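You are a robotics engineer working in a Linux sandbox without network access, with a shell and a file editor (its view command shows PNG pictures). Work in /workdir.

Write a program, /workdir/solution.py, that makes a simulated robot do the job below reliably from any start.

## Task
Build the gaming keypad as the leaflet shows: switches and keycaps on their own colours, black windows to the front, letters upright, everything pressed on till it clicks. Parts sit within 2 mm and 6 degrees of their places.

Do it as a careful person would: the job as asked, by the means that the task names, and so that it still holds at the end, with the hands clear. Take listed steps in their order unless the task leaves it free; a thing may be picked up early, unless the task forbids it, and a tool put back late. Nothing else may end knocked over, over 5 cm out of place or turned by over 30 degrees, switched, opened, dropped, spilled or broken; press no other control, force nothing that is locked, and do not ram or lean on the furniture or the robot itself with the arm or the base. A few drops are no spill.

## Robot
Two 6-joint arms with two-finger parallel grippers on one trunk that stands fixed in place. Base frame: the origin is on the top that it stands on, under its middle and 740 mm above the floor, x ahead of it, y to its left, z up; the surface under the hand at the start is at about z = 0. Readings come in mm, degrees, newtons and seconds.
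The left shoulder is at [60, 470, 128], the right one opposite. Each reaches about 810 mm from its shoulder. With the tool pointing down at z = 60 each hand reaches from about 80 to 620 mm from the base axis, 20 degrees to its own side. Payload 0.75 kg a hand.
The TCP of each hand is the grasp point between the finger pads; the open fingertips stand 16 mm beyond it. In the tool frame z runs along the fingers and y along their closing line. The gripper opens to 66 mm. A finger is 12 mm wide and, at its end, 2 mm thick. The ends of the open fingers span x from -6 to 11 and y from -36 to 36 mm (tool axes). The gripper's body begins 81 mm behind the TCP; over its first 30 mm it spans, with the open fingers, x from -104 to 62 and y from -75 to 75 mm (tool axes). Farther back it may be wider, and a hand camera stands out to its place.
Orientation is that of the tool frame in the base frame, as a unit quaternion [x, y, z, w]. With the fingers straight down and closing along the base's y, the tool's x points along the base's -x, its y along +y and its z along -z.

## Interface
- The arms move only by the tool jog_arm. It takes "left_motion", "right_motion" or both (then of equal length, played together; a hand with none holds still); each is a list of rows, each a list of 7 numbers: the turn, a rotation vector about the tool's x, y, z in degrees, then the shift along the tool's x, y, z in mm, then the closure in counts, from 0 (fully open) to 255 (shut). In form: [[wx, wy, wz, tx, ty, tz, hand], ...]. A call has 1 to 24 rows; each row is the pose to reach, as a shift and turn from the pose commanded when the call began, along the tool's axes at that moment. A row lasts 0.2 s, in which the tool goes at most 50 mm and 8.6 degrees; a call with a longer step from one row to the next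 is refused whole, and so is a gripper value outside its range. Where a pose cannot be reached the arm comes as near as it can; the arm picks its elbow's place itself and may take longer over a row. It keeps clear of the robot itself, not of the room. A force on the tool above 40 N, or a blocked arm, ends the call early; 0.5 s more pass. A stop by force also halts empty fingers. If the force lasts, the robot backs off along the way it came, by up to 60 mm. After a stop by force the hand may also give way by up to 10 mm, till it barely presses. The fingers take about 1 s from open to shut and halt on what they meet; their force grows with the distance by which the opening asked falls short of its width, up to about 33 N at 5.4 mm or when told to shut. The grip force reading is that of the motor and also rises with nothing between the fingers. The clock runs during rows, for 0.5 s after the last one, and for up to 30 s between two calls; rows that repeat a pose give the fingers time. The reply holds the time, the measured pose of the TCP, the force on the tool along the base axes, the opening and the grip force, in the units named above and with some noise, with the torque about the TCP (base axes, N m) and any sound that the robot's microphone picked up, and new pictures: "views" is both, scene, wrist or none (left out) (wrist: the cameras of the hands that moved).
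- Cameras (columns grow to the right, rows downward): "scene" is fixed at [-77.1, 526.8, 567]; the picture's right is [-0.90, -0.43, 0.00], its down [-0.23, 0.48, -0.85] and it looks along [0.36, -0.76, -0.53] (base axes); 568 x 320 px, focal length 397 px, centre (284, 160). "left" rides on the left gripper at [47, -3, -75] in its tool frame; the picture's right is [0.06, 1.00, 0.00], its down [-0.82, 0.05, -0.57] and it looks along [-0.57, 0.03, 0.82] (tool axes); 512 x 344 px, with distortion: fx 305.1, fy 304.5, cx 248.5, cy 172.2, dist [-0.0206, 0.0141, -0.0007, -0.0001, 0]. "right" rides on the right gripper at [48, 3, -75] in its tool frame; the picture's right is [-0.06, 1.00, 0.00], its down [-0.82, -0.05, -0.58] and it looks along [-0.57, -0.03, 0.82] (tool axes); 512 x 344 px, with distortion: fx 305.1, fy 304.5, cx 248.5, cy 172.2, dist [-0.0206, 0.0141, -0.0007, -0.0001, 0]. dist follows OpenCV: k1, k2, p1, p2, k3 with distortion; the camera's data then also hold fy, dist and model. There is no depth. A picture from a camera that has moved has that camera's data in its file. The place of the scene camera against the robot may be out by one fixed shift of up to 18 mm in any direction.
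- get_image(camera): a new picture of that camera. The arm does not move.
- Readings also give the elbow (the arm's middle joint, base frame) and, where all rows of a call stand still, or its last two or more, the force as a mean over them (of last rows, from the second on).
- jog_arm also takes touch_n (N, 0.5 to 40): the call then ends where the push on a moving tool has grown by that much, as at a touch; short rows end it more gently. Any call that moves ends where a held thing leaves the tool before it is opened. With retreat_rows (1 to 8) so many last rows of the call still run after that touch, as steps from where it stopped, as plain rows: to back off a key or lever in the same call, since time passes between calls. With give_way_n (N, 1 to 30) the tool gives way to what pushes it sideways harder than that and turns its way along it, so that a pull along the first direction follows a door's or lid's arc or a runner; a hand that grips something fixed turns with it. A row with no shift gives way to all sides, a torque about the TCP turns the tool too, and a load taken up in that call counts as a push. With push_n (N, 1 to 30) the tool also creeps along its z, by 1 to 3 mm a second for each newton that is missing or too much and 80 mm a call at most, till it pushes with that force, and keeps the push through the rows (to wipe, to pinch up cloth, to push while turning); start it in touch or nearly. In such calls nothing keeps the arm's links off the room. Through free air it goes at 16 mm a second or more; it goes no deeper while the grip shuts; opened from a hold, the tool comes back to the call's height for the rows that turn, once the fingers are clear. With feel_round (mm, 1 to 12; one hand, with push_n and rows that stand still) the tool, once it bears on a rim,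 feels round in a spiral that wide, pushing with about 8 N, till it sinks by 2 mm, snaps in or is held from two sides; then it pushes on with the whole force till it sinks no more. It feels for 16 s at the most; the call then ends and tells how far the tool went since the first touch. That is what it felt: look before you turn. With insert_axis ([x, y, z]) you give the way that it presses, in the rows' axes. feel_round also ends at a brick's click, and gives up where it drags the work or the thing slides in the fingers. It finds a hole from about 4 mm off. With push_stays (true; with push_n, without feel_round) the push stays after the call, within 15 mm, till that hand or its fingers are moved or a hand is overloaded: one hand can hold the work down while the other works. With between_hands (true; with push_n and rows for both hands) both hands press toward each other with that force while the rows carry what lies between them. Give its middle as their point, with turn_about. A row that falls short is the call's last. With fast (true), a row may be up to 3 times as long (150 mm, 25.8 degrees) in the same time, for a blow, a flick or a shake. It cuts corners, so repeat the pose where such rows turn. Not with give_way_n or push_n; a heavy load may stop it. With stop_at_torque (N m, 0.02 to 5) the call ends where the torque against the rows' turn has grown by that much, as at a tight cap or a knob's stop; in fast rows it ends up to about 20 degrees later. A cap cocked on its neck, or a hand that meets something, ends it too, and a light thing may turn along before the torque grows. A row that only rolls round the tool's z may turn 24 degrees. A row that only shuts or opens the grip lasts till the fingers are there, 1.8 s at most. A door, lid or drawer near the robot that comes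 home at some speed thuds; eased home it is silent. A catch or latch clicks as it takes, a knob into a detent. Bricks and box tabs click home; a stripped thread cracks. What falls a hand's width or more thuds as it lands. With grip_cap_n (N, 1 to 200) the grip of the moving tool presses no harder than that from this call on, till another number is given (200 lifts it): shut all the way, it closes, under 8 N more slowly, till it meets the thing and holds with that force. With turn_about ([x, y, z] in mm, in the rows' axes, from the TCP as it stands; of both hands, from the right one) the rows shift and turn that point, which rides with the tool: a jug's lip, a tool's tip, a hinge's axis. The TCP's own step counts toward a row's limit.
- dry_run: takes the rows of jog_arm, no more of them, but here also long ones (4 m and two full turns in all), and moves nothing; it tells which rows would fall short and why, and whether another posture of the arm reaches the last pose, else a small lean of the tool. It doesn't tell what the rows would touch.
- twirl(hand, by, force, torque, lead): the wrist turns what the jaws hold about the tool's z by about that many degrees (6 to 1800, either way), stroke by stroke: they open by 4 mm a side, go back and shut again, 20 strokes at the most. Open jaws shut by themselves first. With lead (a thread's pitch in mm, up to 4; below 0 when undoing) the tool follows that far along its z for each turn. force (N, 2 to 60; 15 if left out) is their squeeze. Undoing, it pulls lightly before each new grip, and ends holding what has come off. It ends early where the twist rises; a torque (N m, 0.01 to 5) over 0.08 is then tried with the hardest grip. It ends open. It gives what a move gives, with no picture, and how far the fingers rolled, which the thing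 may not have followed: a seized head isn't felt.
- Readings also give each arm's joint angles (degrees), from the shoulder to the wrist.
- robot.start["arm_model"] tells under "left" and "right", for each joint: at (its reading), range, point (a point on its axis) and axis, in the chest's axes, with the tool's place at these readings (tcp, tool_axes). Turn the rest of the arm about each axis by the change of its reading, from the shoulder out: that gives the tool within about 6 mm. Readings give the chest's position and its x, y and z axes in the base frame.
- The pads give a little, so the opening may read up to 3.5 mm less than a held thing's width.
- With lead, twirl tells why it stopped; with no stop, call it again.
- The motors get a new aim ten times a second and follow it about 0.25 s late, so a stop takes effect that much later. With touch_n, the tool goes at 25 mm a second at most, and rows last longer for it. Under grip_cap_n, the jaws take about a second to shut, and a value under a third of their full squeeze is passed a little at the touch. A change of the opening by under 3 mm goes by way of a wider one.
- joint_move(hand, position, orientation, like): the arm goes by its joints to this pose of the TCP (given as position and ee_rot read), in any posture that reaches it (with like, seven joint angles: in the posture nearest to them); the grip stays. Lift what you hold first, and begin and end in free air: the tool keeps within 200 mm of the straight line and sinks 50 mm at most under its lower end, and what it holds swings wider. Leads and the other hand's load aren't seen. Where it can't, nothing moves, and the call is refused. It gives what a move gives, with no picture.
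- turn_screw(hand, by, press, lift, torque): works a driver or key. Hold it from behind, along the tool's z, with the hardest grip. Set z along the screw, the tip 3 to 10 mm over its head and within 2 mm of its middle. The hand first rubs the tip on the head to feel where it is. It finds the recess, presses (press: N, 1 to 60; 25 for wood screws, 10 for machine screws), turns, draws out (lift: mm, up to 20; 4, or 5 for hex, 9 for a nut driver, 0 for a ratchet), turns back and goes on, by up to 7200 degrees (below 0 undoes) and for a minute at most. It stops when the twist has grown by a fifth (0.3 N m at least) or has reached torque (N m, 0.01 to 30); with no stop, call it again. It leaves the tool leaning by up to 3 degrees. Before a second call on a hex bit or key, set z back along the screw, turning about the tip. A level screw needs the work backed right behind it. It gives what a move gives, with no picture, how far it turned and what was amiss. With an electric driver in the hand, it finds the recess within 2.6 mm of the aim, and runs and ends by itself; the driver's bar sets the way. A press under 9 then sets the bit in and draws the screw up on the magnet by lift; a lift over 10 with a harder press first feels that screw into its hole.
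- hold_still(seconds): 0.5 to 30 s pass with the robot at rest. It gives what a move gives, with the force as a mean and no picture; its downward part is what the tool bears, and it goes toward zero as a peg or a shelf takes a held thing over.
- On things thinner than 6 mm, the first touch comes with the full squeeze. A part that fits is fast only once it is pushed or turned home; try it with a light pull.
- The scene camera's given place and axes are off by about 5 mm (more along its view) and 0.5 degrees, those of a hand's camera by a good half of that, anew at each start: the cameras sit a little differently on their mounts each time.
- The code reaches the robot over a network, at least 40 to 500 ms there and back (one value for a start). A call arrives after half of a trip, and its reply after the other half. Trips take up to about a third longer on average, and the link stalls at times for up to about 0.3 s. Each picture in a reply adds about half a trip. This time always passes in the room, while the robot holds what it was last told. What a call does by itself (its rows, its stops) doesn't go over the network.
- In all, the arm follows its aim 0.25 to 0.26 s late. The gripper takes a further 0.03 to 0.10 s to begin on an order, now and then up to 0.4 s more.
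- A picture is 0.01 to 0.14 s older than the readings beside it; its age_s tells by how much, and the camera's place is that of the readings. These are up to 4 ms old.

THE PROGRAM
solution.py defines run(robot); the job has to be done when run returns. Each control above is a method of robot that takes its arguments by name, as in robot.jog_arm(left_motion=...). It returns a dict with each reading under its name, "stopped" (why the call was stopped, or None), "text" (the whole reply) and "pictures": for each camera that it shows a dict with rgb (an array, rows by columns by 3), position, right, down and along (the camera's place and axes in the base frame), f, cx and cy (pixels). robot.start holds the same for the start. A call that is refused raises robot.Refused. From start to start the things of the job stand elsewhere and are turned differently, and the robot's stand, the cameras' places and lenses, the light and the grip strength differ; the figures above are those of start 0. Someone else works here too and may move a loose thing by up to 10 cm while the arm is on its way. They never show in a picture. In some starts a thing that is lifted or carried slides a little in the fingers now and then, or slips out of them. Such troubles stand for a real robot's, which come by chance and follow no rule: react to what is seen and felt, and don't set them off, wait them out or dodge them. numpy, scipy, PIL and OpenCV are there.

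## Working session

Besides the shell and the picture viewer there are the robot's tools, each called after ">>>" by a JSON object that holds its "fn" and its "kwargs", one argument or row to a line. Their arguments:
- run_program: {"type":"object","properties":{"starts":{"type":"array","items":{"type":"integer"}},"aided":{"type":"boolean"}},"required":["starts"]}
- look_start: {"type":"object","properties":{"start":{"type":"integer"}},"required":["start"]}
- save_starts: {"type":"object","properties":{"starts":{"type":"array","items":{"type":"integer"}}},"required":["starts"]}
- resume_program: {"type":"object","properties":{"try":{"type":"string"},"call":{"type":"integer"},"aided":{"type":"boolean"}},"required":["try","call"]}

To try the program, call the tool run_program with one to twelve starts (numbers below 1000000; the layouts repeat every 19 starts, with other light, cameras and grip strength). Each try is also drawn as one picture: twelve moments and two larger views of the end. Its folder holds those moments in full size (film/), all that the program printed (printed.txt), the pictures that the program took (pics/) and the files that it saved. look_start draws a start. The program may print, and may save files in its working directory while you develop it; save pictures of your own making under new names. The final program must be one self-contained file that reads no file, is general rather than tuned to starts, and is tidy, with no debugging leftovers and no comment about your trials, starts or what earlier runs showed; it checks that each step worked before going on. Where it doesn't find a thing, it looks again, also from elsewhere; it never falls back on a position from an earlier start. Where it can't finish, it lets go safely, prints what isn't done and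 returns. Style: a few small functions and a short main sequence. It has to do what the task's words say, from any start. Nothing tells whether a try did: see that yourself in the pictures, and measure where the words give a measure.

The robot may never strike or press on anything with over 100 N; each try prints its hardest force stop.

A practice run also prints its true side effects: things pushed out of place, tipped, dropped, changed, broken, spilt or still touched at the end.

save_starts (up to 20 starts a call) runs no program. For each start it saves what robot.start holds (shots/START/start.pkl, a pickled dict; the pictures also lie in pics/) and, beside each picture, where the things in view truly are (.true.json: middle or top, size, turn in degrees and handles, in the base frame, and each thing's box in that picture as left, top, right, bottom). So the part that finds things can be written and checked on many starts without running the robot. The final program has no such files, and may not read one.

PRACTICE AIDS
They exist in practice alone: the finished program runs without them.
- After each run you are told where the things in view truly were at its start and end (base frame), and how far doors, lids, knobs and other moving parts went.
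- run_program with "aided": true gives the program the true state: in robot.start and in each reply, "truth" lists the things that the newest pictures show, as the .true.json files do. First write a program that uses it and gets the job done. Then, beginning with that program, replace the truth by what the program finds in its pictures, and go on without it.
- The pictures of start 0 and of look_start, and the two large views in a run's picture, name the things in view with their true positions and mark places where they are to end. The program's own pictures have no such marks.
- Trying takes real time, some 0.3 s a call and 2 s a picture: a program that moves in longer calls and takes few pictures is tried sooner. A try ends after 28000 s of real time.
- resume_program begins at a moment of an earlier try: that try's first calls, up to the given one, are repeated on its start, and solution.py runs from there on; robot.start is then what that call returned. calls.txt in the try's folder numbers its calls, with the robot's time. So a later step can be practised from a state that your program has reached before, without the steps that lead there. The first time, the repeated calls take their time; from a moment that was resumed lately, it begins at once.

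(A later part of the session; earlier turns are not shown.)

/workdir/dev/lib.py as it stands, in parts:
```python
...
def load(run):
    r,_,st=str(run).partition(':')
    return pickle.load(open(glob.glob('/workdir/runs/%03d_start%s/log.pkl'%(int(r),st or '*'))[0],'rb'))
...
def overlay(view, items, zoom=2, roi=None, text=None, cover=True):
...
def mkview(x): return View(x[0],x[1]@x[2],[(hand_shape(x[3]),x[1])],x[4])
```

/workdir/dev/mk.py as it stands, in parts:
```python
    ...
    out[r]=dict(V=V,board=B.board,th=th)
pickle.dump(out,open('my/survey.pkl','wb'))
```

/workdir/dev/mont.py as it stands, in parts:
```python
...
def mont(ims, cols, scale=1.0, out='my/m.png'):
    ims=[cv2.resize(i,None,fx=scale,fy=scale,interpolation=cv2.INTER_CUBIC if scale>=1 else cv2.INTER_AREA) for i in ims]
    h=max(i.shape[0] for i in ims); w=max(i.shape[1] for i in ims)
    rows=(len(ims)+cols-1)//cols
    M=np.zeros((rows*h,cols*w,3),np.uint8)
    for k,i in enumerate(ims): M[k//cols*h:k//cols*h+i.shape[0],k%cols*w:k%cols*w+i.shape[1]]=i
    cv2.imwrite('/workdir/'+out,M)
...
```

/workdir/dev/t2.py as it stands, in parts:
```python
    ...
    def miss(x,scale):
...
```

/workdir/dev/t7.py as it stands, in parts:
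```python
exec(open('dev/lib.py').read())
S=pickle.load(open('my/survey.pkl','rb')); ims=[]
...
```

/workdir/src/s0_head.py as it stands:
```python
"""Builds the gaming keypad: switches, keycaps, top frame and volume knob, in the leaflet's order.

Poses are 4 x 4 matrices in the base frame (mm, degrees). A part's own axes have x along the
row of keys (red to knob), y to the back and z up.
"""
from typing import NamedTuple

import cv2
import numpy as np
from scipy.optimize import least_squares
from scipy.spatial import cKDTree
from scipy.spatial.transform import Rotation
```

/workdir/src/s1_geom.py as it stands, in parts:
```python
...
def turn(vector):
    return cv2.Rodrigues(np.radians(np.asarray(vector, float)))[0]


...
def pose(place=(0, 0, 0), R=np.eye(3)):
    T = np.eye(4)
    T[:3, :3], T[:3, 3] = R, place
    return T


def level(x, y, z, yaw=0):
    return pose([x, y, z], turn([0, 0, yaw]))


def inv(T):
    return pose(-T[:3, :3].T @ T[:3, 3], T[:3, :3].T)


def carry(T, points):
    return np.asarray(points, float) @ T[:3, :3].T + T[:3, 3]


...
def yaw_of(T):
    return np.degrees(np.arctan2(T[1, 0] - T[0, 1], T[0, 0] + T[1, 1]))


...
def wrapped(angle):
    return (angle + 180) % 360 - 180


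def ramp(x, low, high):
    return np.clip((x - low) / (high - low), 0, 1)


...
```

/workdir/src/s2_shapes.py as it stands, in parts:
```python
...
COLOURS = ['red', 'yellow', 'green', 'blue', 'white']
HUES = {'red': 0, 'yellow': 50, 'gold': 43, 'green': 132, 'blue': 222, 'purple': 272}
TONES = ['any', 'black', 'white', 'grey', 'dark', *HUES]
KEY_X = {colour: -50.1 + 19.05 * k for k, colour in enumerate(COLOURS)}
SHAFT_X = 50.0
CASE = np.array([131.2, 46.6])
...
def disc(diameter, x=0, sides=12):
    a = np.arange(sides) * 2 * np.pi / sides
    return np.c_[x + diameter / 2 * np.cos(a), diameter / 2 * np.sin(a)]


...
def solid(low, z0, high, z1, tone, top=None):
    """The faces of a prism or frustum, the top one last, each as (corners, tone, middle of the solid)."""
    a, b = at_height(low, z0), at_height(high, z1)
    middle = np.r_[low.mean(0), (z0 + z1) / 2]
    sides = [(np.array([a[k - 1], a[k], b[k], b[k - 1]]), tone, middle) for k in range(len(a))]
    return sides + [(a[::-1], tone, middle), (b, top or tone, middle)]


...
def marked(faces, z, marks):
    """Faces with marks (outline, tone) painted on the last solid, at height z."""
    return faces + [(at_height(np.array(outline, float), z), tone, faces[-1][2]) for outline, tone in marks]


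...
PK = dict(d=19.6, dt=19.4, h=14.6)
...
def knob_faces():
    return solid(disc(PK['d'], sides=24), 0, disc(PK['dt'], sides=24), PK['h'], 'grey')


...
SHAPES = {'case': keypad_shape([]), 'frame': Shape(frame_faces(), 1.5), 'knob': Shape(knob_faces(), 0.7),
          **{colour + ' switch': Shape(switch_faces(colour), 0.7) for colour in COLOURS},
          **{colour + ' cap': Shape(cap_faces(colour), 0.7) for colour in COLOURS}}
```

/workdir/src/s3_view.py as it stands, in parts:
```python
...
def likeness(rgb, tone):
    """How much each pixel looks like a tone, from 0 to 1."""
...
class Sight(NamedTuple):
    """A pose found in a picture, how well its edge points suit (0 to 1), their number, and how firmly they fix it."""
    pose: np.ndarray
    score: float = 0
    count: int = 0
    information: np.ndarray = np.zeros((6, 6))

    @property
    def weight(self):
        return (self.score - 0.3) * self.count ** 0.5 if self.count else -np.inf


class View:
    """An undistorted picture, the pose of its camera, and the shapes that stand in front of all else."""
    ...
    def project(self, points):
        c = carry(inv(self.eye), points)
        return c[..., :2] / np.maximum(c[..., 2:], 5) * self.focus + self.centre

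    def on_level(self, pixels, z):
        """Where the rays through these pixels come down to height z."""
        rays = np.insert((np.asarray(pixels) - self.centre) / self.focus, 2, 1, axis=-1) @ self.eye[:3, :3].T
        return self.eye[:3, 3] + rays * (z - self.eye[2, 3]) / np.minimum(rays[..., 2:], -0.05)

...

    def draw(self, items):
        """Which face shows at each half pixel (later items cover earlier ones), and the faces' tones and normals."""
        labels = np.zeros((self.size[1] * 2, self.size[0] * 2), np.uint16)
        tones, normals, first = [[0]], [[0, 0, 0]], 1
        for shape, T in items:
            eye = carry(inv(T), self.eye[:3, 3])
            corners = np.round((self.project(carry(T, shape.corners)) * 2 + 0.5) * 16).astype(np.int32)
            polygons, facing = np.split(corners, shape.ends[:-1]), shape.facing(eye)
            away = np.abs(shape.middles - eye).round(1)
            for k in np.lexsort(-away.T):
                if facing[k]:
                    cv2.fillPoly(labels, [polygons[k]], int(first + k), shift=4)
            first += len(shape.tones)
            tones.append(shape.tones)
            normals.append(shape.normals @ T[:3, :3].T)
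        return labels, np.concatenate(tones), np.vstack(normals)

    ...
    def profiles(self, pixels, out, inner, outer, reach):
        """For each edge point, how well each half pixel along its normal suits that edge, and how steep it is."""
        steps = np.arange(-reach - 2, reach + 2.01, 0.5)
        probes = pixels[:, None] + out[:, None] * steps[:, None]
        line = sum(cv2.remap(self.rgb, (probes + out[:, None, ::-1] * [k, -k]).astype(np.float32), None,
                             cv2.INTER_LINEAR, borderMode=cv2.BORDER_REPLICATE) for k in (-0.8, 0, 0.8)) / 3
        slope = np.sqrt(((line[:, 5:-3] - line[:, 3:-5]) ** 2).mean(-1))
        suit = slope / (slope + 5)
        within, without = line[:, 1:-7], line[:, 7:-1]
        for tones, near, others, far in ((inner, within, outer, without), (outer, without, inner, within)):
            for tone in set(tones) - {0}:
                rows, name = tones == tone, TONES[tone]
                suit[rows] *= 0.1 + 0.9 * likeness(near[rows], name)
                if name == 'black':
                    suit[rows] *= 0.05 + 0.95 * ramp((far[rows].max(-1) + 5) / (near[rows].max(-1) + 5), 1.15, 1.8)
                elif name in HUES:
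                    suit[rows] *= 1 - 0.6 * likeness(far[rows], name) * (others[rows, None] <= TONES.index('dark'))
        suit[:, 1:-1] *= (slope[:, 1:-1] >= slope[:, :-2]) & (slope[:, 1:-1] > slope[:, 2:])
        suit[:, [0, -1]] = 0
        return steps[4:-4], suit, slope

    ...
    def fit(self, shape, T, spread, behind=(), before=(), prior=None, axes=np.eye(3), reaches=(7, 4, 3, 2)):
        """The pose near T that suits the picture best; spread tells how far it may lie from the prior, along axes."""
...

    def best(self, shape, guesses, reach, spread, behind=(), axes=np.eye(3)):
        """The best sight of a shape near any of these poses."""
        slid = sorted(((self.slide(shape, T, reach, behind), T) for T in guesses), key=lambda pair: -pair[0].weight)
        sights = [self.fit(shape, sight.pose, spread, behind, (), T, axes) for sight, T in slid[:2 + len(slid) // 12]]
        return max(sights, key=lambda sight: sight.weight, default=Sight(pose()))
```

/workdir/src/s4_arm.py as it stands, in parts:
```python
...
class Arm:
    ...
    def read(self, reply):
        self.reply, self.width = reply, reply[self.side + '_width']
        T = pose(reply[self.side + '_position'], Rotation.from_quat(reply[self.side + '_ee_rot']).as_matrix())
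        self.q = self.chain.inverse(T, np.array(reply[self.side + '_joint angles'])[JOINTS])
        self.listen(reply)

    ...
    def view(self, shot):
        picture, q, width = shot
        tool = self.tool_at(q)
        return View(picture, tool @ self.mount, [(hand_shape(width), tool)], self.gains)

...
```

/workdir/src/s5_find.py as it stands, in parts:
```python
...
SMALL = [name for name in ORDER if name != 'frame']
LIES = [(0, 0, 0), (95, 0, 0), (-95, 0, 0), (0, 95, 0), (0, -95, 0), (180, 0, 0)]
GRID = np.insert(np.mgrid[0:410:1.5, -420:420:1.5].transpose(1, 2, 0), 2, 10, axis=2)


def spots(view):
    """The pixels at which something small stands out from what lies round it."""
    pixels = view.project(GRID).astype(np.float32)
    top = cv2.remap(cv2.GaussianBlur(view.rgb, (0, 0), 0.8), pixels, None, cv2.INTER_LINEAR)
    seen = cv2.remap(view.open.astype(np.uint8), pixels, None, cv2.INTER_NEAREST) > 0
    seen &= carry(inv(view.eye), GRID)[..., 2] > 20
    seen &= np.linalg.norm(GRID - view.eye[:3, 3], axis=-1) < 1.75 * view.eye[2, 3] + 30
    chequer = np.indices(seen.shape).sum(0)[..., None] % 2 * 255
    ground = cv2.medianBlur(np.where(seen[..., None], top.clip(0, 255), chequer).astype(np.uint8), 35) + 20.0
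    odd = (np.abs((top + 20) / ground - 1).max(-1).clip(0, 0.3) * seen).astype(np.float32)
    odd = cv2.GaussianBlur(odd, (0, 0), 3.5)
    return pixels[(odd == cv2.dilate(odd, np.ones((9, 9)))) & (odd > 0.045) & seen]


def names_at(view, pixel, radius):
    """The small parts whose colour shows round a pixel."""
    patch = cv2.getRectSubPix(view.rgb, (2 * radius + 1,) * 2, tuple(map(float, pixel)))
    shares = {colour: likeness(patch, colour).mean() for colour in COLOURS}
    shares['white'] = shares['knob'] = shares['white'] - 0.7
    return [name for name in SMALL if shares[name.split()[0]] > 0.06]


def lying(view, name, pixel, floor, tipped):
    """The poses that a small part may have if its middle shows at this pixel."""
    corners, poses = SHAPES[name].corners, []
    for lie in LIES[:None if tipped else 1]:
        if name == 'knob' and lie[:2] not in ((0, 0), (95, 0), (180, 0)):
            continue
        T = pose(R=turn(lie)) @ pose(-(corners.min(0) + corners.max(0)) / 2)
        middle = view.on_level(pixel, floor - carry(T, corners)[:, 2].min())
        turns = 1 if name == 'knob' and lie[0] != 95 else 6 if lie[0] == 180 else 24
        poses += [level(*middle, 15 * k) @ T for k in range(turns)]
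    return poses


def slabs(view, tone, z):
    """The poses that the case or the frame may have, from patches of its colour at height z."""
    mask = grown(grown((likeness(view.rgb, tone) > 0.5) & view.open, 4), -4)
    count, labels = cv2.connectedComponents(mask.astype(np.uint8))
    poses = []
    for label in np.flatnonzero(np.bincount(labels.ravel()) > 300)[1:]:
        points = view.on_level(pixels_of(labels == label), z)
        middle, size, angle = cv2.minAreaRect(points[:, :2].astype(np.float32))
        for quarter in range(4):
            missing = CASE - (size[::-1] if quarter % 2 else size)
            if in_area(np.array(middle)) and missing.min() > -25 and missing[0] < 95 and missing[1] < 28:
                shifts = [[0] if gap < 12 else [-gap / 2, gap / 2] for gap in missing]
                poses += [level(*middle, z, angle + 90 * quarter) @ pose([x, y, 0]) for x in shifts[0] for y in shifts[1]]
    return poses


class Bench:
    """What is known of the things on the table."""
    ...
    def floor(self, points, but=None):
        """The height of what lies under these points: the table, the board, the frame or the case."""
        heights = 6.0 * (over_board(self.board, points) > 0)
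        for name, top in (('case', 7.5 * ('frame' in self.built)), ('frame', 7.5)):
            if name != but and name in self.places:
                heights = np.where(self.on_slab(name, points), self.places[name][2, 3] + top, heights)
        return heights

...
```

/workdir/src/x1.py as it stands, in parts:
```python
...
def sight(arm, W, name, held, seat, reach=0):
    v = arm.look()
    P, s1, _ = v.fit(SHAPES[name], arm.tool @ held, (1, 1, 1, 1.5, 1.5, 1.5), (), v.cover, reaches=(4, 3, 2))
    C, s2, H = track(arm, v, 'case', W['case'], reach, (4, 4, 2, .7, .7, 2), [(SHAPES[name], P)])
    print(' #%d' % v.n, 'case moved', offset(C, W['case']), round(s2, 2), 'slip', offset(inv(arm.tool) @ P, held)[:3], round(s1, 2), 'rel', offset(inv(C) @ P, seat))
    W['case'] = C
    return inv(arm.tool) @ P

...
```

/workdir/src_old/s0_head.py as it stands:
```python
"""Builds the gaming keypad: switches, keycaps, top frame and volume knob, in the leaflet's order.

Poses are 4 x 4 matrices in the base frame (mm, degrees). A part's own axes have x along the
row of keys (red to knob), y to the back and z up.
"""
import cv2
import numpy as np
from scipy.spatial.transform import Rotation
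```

View /workdir/my/m.png

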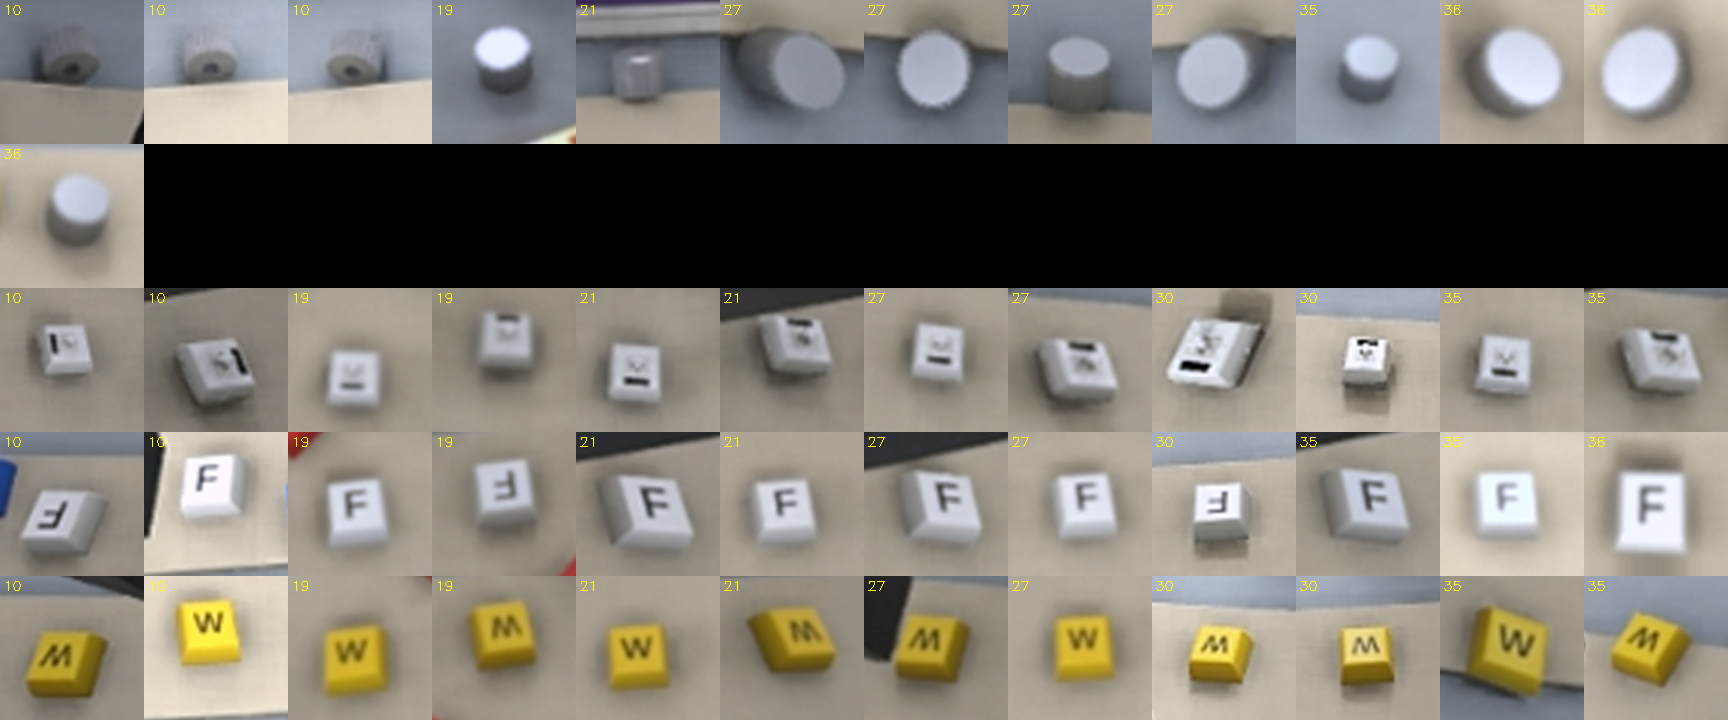

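```bash
cd /workdir; python3 - <<'E'
p='src/s2_shapes.py'; s=open(p).read()
s=s.replace('''TONES = ['any', 'black', 'white', 'grey', 'dark', *HUES]
''','''PAINTS = {'any': (0, 0, 0), 'black': (40, 40, 40), 'white': (215, 215, 220), 'grey': (175, 175, 185), 'dark': (60, 60, 60),
          'red': (190, 42, 40), 'yellow': (225, 190, 35), 'gold': (200, 160, 60), 'green': (42, 150, 65),
          'blue': (42, 88, 200), 'purple': (115, 55, 175)}
TONES = list(PAINTS)
''')
s=s.replace("    return solid(disc(PK['d'], sides=24), 0, disc(PK['dt'], sides=24), PK['h'], 'grey')","    return marked(solid(disc(PK['d'], sides=24), 0, disc(PK['dt'], sides=24), PK['h'], 'grey'), 0, [(disc(6)[::-1], 'dark')])")
open(p,'w').write(s)
p='src/s3_view.py'; s=open(p).read()
s=s.replace('''    def draw(self, items):''','''    @cached_property
    def smooth(self):
        return cv2.GaussianBlur(self.rgb, (0, 0), 0.7)

    @cached_property
    def ground(self):
        """The picture as it would be without the small things in it. Hidden pixels count for neither side."""
        chequer = np.indices(self.open.shape).sum(0)[..., None] % 2 * 255
        reach = int(26 * self.focus[0] / max(self.eye[2, 3], 90))
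        rgb = np.where(self.open[..., None], self.smooth.clip(0, 255), chequer).astype(np.uint8)
        return cv2.medianBlur(rgb, 2 * reach + 1).astype(np.float32)

    def draw(self, items):''')
s=s.replace('''    def best(self''','''    def resemblance(self, shape, T):
        """The share of what stands out round a small thing that a shaded drawing of it explains."""
        middle = T[:3, 3] + T[:3, :3] @ (shape.corners.min(0) + shape.corners.max(0)) / 2
        radius = 17 * self.focus[0] / max(carry(inv(self.eye), middle)[2], 60)
        centre = self.project(middle)
        (u0, v0), (u1, v1) = (np.clip(centre + side * radius, 0, self.size).astype(int) for side in (-1, 1))
        weights = ramp(np.linalg.norm(np.mgrid[u0:u1, v0:v1].T - centre, axis=-1), radius, 0.75 * radius)
        weights = (weights * self.open[v0:v1, u0:u1])[..., None]
        if weights.sum() < radius ** 2:
            return 0
        labels, tones, normals = self.draw([(shape, T)])
        labels, paints = labels[2 * v0:2 * v1, 2 * u0:2 * u1], np.array(list(PAINTS.values()))[tones]
        table = np.hstack([paints, *(paints * n[:, None] for n in normals.T), np.sign(tones)[:, None]])
        layers = cv2.resize(table.astype(np.float32)[labels], None, fx=0.5, fy=0.5, interpolation=cv2.INTER_LINEAR)
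        layers = cv2.GaussianBlur(layers, (0, 0), 1.1)
        cover, ground, rgb = layers[..., 12:], self.ground[v0:v1, u0:u1], self.smooth[v0:v1, u0:u1]
        shadow = cv2.GaussianBlur(cover, (0, 0), radius / 5)[..., None] * (1 - cover) * ground
        A = np.array([(layer * weights).ravel() for layer in [*np.split(layers[..., :12], 4, axis=-1), shadow]])
        b = ((rgb - (1 - cover) * ground) * weights).ravel()
        rest = b - np.linalg.solve(A @ A.T + 1e3 * np.eye(5), A @ b) @ A
        return 1 - (rest ** 2).sum() / (((rgb - ground) ** 2 + 9) * weights ** 2).sum()

    def best(self''')
open(p,'w').write(s)
p='src/s0_head.py'; s=open(p).read()
s=s.replace('from typing','from functools import cached_property\nfrom typing')
open(p,'w').write(s)
p='src/s5_find.py'; s=open(p).read()
a=s.index('LIES = '); b=s.index('def slabs(')
s=s[:a]+'''GRID = np.insert(np.mgrid[0:410:1.5, -420:420:1.5].transpose(1, 2, 0), 2, 10, axis=2)


def spots(view):
    """The pixels at which something small stands out from what lies round it."""
    odd = np.abs((view.smooth + 20) / (view.ground + 20) - 1).max(-1)
    pixels = view.project(GRID).astype(np.float32)
    near = np.linalg.norm(GRID - view.eye[:3, 3], axis=-1) < 1.75 * view.eye[2, 3] + 30
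    odd = cv2.remap((ramp(odd, 0.03, 0.2) * view.open).astype(np.float32), pixels, None, cv2.INTER_LINEAR) * near
    peaks = cv2.GaussianBlur(odd, (0, 0), 4) - cv2.GaussianBlur(odd, (0, 0), 12)
    return pixels[(peaks == cv2.dilate(peaks, np.ones((9, 9)))) & (peaks > 0.17) & near]


def names_at(view, pixel, radius):
    """The small parts whose colour shows round a pixel."""
    patch = cv2.getRectSubPix(view.rgb, (2 * radius + 1,) * 2, tuple(map(float, pixel)))
    shares = {colour: likeness(patch, colour).mean() for colour in COLOURS}
    shares['white'] = shares['knob'] = (shares['white'] - 0.7) * (patch.max() > 70)
    return [name for name in SMALL if shares[name.split()[0]] > 0.06]


def spun(view, name, T, spread, axes=np.eye(3)):
    """Sights of a small part at T and turned by quarters in its place, each scored by its look as well."""
    shape, spins = SHAPES[name], [0] if name == 'knob' else [0, 90, 180, 270]
    sights = [view.fit(shape, T @ level(0, 0, 0, spin), spread, axes=axes, reaches=(3, 2)) for spin in spins]
    return [sight._replace(look=view.resemblance(shape, sight.pose)) for sight in sights]


def recognise(view, name, pixel, floor, reach, tipped):
    """The best sight of a small part whose middle shows at a pixel: upright, or else on its side or head."""
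    shape, sights = SHAPES[name], []
    for tilt in (0, 95, 180) if tipped or name == 'knob' else (0,):
        T = pose(R=turn([tilt, 0, 0])) @ pose(-(shape.corners.min(0) + shape.corners.max(0)) / 2)
        middle = view.on_level(pixel, floor - carry(T, shape.corners)[:, 2].min())
        yaws = range(0, 360 if tilt == 95 else 1 if name == 'knob' else 90, 15)
        T = view.best(shape, [level(*middle, yaw) @ T for yaw in yaws], reach, (5, 5, 2, 5, 5, 10)).pose
        sights += spun(view, name, T, (1, 1, 0.5, 2, 2, 3))
    return max(sights, key=lambda sight: sight.trust)


'''+s[b:]
open(p,'w').write(s)
p='src/s3_view.py'; s=open(p).read()
s=s.replace('''np.zeros((6, 6))

''','''np.zeros((6, 6))
    look: float = 0

    @property
    def trust(self):
        return self.look + 0.15 * self.score

''')
open(p,'w').write(s)
E
cat > dev/t8.py <<'E'
exec(open('dev/lib.py').read())
S=pickle.load(open('my/survey.pkl','rb')); rows=[]; t0=time.time()
for r in list(S)[int(sys.argv[1])::2]:
    d=S[r]; B=Bench(d['board']); th=dict(d['th'])
    for i,x in enumerate(d['V']):
        v=mkview(x)
        for px in spots(v):
            p=v.on_level(px,10); scale=v.focus[0]/carry(inv(v.eye),p)[2]
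            names=names_at(v,px,int(7*scale))
            if not names: continue
            ss={n:recognise(v,n,px,float(B.floor(p)),2*int(2.5*scale+1.5),False) for n in names}
            rows.append((r,i,px,p,ss))
pickle.dump([(r,i,px,p,{n:tuple(s) for n,s in ss.items()}) for r,i,px,p,ss in rows],open(f'my/rows{sys.argv[1]}.pkl','wb')); print(len(rows),time.time()-t0)
E
cat > dev/t9.py <<'E'
exec(open('dev/lib.py').read())
S=pickle.load(open('my/survey.pkl','rb')); rows=sum([pickle.load(open(f'my/rows{k}.pkl','rb')) for k in (0,1)],[])
good={};bad=[]
for r,i,px,p,ss in rows:
    ss={n:Sight(*s) for n,s in ss.items()}; th=S[r]['th']; n=max(ss,key=lambda n:ss[n].trust); s=ss[n]; t=th.get(n)
    if t is None: continue
    near=np.linalg.norm(s.pose[:2,3]-t['centre'][:2])<17; yaw=n=='knob' or abs(wrapped(yaw_of(s.pose)-t['yaw']))<15
    if near and yaw: good.setdefault(n,{}).setdefault(r,[]).append(s)
    else: bad.append((s.trust,r,i,px,n,s,near))
for n,g in good.items(): print(n,' '.join('%.2f/%.2f(%d)'%(max(s.look for s in l),max(s.score for s in l),len(l)) for l in g.values()))
bad.sort(key=lambda b:-b[0]); ims=[]
for t,r,i,px,n,s,near in bad[:36]:
    im=overlay(mkview(S[r]['V'][i]),[(SHAPES[n],s.pose)],2.5,(*px,30),f'{r[3:]} {n}'+'*'*int(near)); cv2.putText(im,'%.2f %.2f %d'%(s.look,s.score,s.count),(3,144),0,.45,(0,255,255),1); ims.append(im)
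print(len(bad)); mont(ims,12)
E
(python3 dev/t8.py 0 & python3 dev/t8.py 1; wait) 2>&1 | tail; python3 dev/t9.py
```

```text
484 198.07636833190918
654 277.60885858535767
green switch 0.94/0.85(4) 0.94/0.80(4) 0.85/0.83(2) 0.94/0.80(4) 0.93/0.72(4) 0.93/0.82(4) 0.93/0.81(4)
red switch 0.95/0.86(3) 0.88/0.83(2) 0.95/0.81(4) 0.95/0.79(5) 0.94/0.78(2) 0.92/0.84(3)
white switch 0.87/0.84(2) 0.61/0.75(1) 0.91/0.87(3) 0.86/0.70(1) 0.71/0.71(1)
yellow switch 0.92/0.77(3) 0.91/0.77(3) 0.95/0.76(5) 0.87/0.68(4) 0.91/0.64(2) 0.87/0.67(2)
blue switch 0.94/0.81(5) 0.94/0.81(3) 0.93/0.84(3) 0.95/0.78(4) 0.90/0.76(3) 0.94/0.82(3) 0.91/0.81(3)
blue cap 0.96/0.95(5) 0.97/0.91(3) 0.92/0.93(3) 0.89/0.80(1) 0.92/0.90(3) 0.96/0.93(5) 0.96/0.84(4)
knob 0.90/0.76(3) 0.86/0.65(2) 0.95/0.65(2) 0.97/0.83(5) 0.96/0.67(4) 0.98/0.82(4)
white cap 0.82/0.71(4) 0.91/0.75(4) 0.85/0.76(1) 0.86/0.29(1) 0.87/0.60(3) 0.89/0.71(5) 0.88/0.84(2)
yellow cap 0.95/0.82(3) 0.95/0.78(5) 0.88/0.77(2) 0.88/0.71(3) 0.93/0.76(3) 0.94/0.78(5) 0.94/0.79(5)
green cap 0.97/0.91(4) 0.98/0.87(5) 0.97/0.93(4) 0.98/0.80(3) 0.96/0.75(2) 0.97/0.80(4) 0.97/0.82(4)
red cap 0.97/0.95(5) 0.96/0.96(4) 0.96/0.96(4) 0.95/0.87(3) 0.96/0.91(3) 0.95/0.93(4) 0.95/0.96(4)
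792
```

View /workdir/my/m.png

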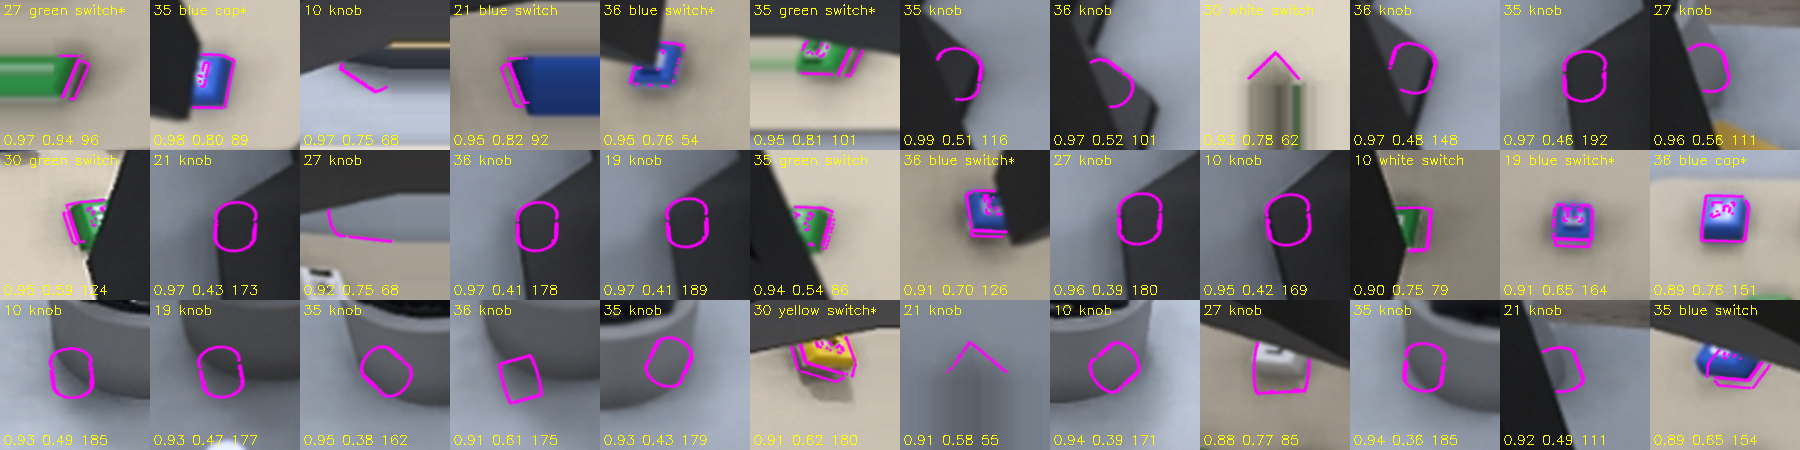

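```bash
cd /workdir; python3 - <<'E'
p='src/s3_view.py'; s=open(p).read()
s=s.replace('''        if weights.sum() < radius ** 2:
            return 0
''','''        shown = self.shown(carry(T, shape.points))
        if shown < 0.5:
            return 0
''').replace("        return 1 - (rest ** 2).sum() / (((rgb - ground) ** 2 + 9) * weights ** 2).sum()","        return (1 - (rest ** 2).sum() / (((rgb - ground) ** 2 + 9) * weights ** 2).sum()) * min(1, shown + 0.1)")
s=s.replace('''    @cached_property
    def smooth''','''    def shown(self, points):
        """The share of these points that lie in the picture and not behind the fingers."""
        pixels = self.project(points).astype(np.float32)[None]
        return cv2.remap(self.open.astype(np.uint8), pixels, None, cv2.INTER_NEAREST).mean()

    @cached_property
    def smooth''').replace("self.look + 0.15 * self.score","self.look + 0.3 * self.score")
open(p,'w').write(s)
p='src/s5_find.py'; s=open(p).read()
s=s.replace('''

def spots(view):''','''CLEAR = (np.hypot(GRID[..., 0], GRID[..., 1]) > 68) & (np.hypot(GRID[..., 0] - 60, np.abs(GRID[..., 1]) - 470) > 150)


def spots(view):''').replace("& (peaks > 0.17) & near]","& (peaks > 0.17) & near & CLEAR]")
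s=s.replace("(patch.max() > 70)","(np.median(patch) > 65)")
open(p,'w').write(s)
s=open('dev/t9.py').read()
s=s.replace("bad.sort(","""miss=[]
for r,i,px,p,ss in rows:
    ss={n:Sight(*s) for n,s in ss.items()}; th=S[r]['th']; n=max(ss,key=lambda n:ss[n].trust)
    for m in ('white switch','white cap','knob'):
        if m in th and m in ss and m!=n and np.linalg.norm(p[:2]-th[m]['centre'][:2])<17 and ss[n].look>.5: miss.append(f'{m}:%.2f/%.2f<{n}:%.2f/%.2f'%(ss[m].look,ss[m].score,ss[n].look,ss[n].score))
print(miss[:14])
bad.sort(""")
open('dev/t9.py','w').write(s)
E
(python3 dev/t8.py 0 & python3 dev/t8.py 1; wait) 2>&1 | tail; python3 dev/t9.py
```

```text
430 159.08093786239624
579 224.33753991127014
green switch 0.94/0.85(4) 0.94/0.80(4) 0.85/0.83(2) 0.94/0.80(4) 0.93/0.72(4) 0.93/0.82(4) 0.92/0.81(4)
red switch 0.95/0.86(3) 0.88/0.83(2) 0.95/0.81(4) 0.95/0.79(5) 0.94/0.78(2) 0.92/0.84(3)
white switch 0.87/0.84(2) 0.70/0.74(1) 0.61/0.75(1) 0.91/0.87(3) 0.86/0.70(1) 0.71/0.71(1)
yellow switch 0.92/0.77(3) 0.91/0.77(3) 0.95/0.76(5) 0.87/0.68(4) 0.91/0.64(2) 0.87/0.67(2)
blue switch 0.94/0.81(5) 0.94/0.81(3) 0.93/0.84(3) 0.95/0.78(4) 0.90/0.76(3) 0.94/0.82(3) 0.91/0.81(3)
blue cap 0.94/0.95(5) 0.96/0.91(3) 0.92/0.93(3) 0.89/0.80(1) 0.92/0.90(3) 0.91/0.93(4) 0.96/0.84(4)
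knob 0.90/0.76(3) 0.83/0.57(1) 0.95/0.65(2) 0.86/0.83(4) 0.96/0.67(4) 0.93/0.82(4)
white cap 0.82/0.71(3) 0.91/0.75(4) 0.85/0.76(1) 0.84/0.60(2) 0.89/0.71(5) 0.88/0.84(1)
yellow cap 0.95/0.82(3) 0.93/0.78(5) 0.85/0.77(3) 0.88/0.71(3) 0.93/0.76(3) 0.94/0.78(4) 0.93/0.79(6)
green cap 0.97/0.91(4) 0.98/0.87(5) 0.97/0.93(4) 0.94/0.71(2) 0.96/0.75(2) 0.97/0.80(4) 0.97/0.82(4)
red cap 0.96/0.95(5) 0.96/0.96(4) 0.96/0.96(4) 0.95/0.87(3) 0.96/0.91(3) 0.95/0.93(4) 0.95/0.96(4)
['white switch:0.39/0.66<knob:0.64/0.77', 'white cap:0.67/0.65<knob:0.67/0.66', 'white switch:0.53/0.55<knob:0.59/0.71', 'white switch:0.21/0.48<knob:0.66/0.82', 'white switch:0.44/0.47<knob:0.53/0.65', 'knob:0.64/0.65<white switch:0.78/0.41', 'white switch:0.67/0.48<knob:0.80/0.81', 'white cap:0.73/0.78<knob:0.78/0.75', 'white switch:0.56/0.79<knob:0.74/0.76', 'white cap:0.54/0.92<white switch:0.62/0.66', 'white cap:0.86/0.29<knob:0.71/0.94', 'white cap:0.30/0.51<knob:0.84/0.70', 'knob:0.82/0.54<white cap:0.82/0.60', 'white switch:0.72/0.67<knob:0.76/0.77']
675
```

View /workdir/my/m.png

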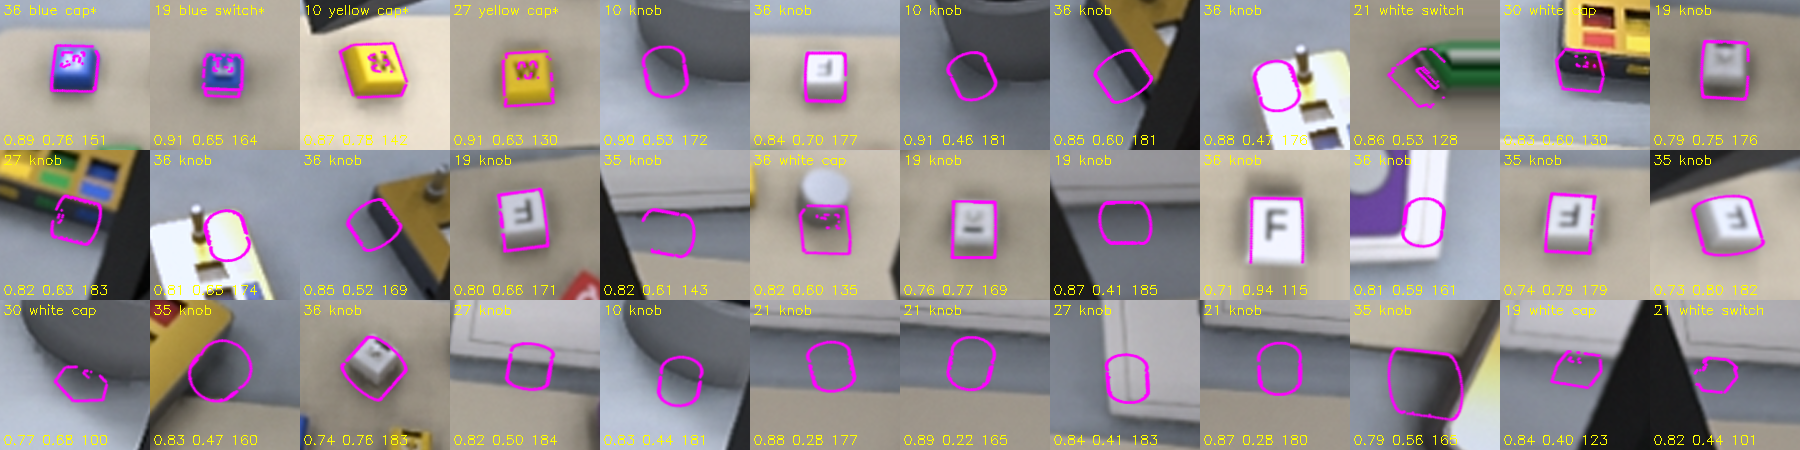

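```bash
cd /workdir; python3 - <<'E'
p='src/s3_view.py'; s=open(p).read()
s=s.replace('''        suit = slope / (slope + 5)
''','''        sharp = slope - cv2.erode(slope, np.ones((1, 9)))
        suit = sharp / (sharp + 4)
''')
s=s.replace('''        steps = np.arange(-reach - 2, reach + 2.01, 0.5)''','''        steps = np.arange(-reach - 4, reach + 4.01, 0.5)''')
s=s.replace('''        suit[:, [0, -1]] = 0
        return steps[4:-4], suit, slope''','''        return steps[8:-8], suit[:, 4:-4], slope[:, 4:-4]''')
a=s.index("        table = np.hstack([paints"); b=s.index("        return (1 - (rest")
s=s[:a]+'''        inks = [np.isin(tones, TONES.index(tone))[:, None] for tone in ('black', 'white')]
        table = np.hstack([paints, *(paints * n[:, None] for n in normals.T), *inks, np.sign(tones)[:, None]])
        layers = cv2.resize(table.astype(np.float32)[labels], None, fx=0.5, fy=0.5, interpolation=cv2.INTER_LINEAR)
        *shades, black, white, cover = np.split(cv2.GaussianBlur(layers, (0, 0), 1.1), [3, 6, 9, 12, 13, 14], axis=-1)
        ground, rgb = self.ground[v0:v1, u0:u1], self.smooth[v0:v1, u0:u1]
        shadows = [cv2.GaussianBlur(1 - cover, (0, 0), radius / 5)[..., None] * shades[0],
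                   cv2.GaussianBlur(cover, (0, 0), radius / 5)[..., None] * (1 - cover) * ground]
        A = np.array([(layer * weights).ravel() for layer in [*shades, *shadows, black * ground, white * ground]])
        b = ((rgb - (1 - cover) * ground) * weights).ravel()
        rest = b - np.linalg.solve(A @ A.T + 1e3 * np.eye(len(A)), A @ b) @ A
'''+s[b:]
s=s.replace("self.look + 0.3 * self.score","self.look + 0.4 * self.score")
open(p,'w').write(s)
p='src/s2_shapes.py'; s=open(p).read()
s=s.replace("PK['h'], 'grey')","PK['h'], 'grey', 'white')")
open(p,'w').write(s)
p='src/s5_find.py'; s=open(p).read()
s=s.replace("if tipped or name == 'knob' else","if tipped else")
open(p,'w').write(s)
s=open('dev/t8.py').read()
s=s.replace("            if not names: continue\n","""            q=v.on_level(px,20)
            if not names or any((np.abs(carry(inv(level(*th[k]['centre'],th[k]['yaw'])),q)[:2])<CASE/2+9).all() for k in ('case','frame')): continue
""")
open('dev/t8.py','w').write(s)
E
(python3 dev/t8.py 0 & python3 dev/t8.py 1; wait) 2>&1 | tail; python3 dev/t9.py
```

```text
360 101.21262168884277
509 138.1811490058899
green switch 0.94/0.86(4) 0.94/0.81(4) 0.86/0.84(2) 0.94/0.80(4) 0.92/0.74(2) 0.93/0.81(4) 0.92/0.81(4)
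red switch 0.95/0.84(3) 0.88/0.83(2) 0.95/0.82(3) 0.95/0.81(4) 0.94/0.75(2) 0.92/0.82(3)
white switch 0.89/0.83(3) 0.88/0.76(3) 0.72/0.76(2) 0.93/0.87(3) 0.66/0.66(1) 0.89/0.76(3) 0.85/0.70(2)
yellow switch 0.90/0.75(3) 0.89/0.69(3) 0.95/0.74(5) 0.86/0.63(3) 0.84/0.66(1) 0.89/0.67(2)
blue switch 0.95/0.82(5) 0.94/0.81(3) 0.93/0.83(3) 0.95/0.75(4) 0.94/0.74(4) 0.90/0.80(2) 0.92/0.82(3)
blue cap 0.95/0.95(5) 0.97/0.91(3) 0.92/0.93(3) 0.91/0.80(2) 0.93/0.89(3) 0.93/0.92(4) 0.97/0.84(4)
knob 0.86/0.63(1) 0.97/0.77(3) 0.98/0.87(3) 0.96/0.79(2) 0.98/0.88(3)
white cap 0.90/0.69(4) 0.93/0.75(4) 0.85/0.79(1) 0.92/0.86(2) 0.96/0.59(2) 0.97/0.69(5) 0.95/0.84(3)
yellow cap 0.96/0.82(3) 0.94/0.78(2) 0.89/0.78(2) 0.93/0.70(2) 0.96/0.76(3) 0.96/0.77(4) 0.94/0.79(4)
green cap 0.98/0.92(4) 0.98/0.87(5) 0.97/0.93(4) 0.94/0.71(2) 0.96/0.75(2) 0.97/0.80(4) 0.97/0.82(5)
red cap 0.97/0.95(5) 0.97/0.96(4) 0.97/0.96(4) 0.96/0.88(3) 0.97/0.91(3) 0.96/0.93(4) 0.96/0.96(4)
['white cap:0.34/0.55<knob:0.55/0.37', 'knob:0.83/0.54<white cap:0.89/0.61', 'knob:0.85/0.60<white cap:0.85/0.68', 'white switch:0.63/0.52<white cap:0.71/0.61', 'knob:0.70/0.50<white cap:0.80/0.71', 'knob:0.67/0.38<white cap:0.81/0.47', 'white cap:0.59/0.72<knob:0.78/0.53', 'white switch:0.67/0.78<knob:0.74/0.61', 'white cap:0.69/0.72<knob:0.84/0.55', 'knob:0.64/0.60<white cap:0.84/0.55', 'white switch:0.82/0.56<white cap:0.83/0.60', 'white switch:0.00/0.62<white cap:0.66/0.52', 'white cap:0.92/0.42<white switch:0.79/0.74', 'knob:0.78/0.46<white cap:0.86/0.42']
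594
```

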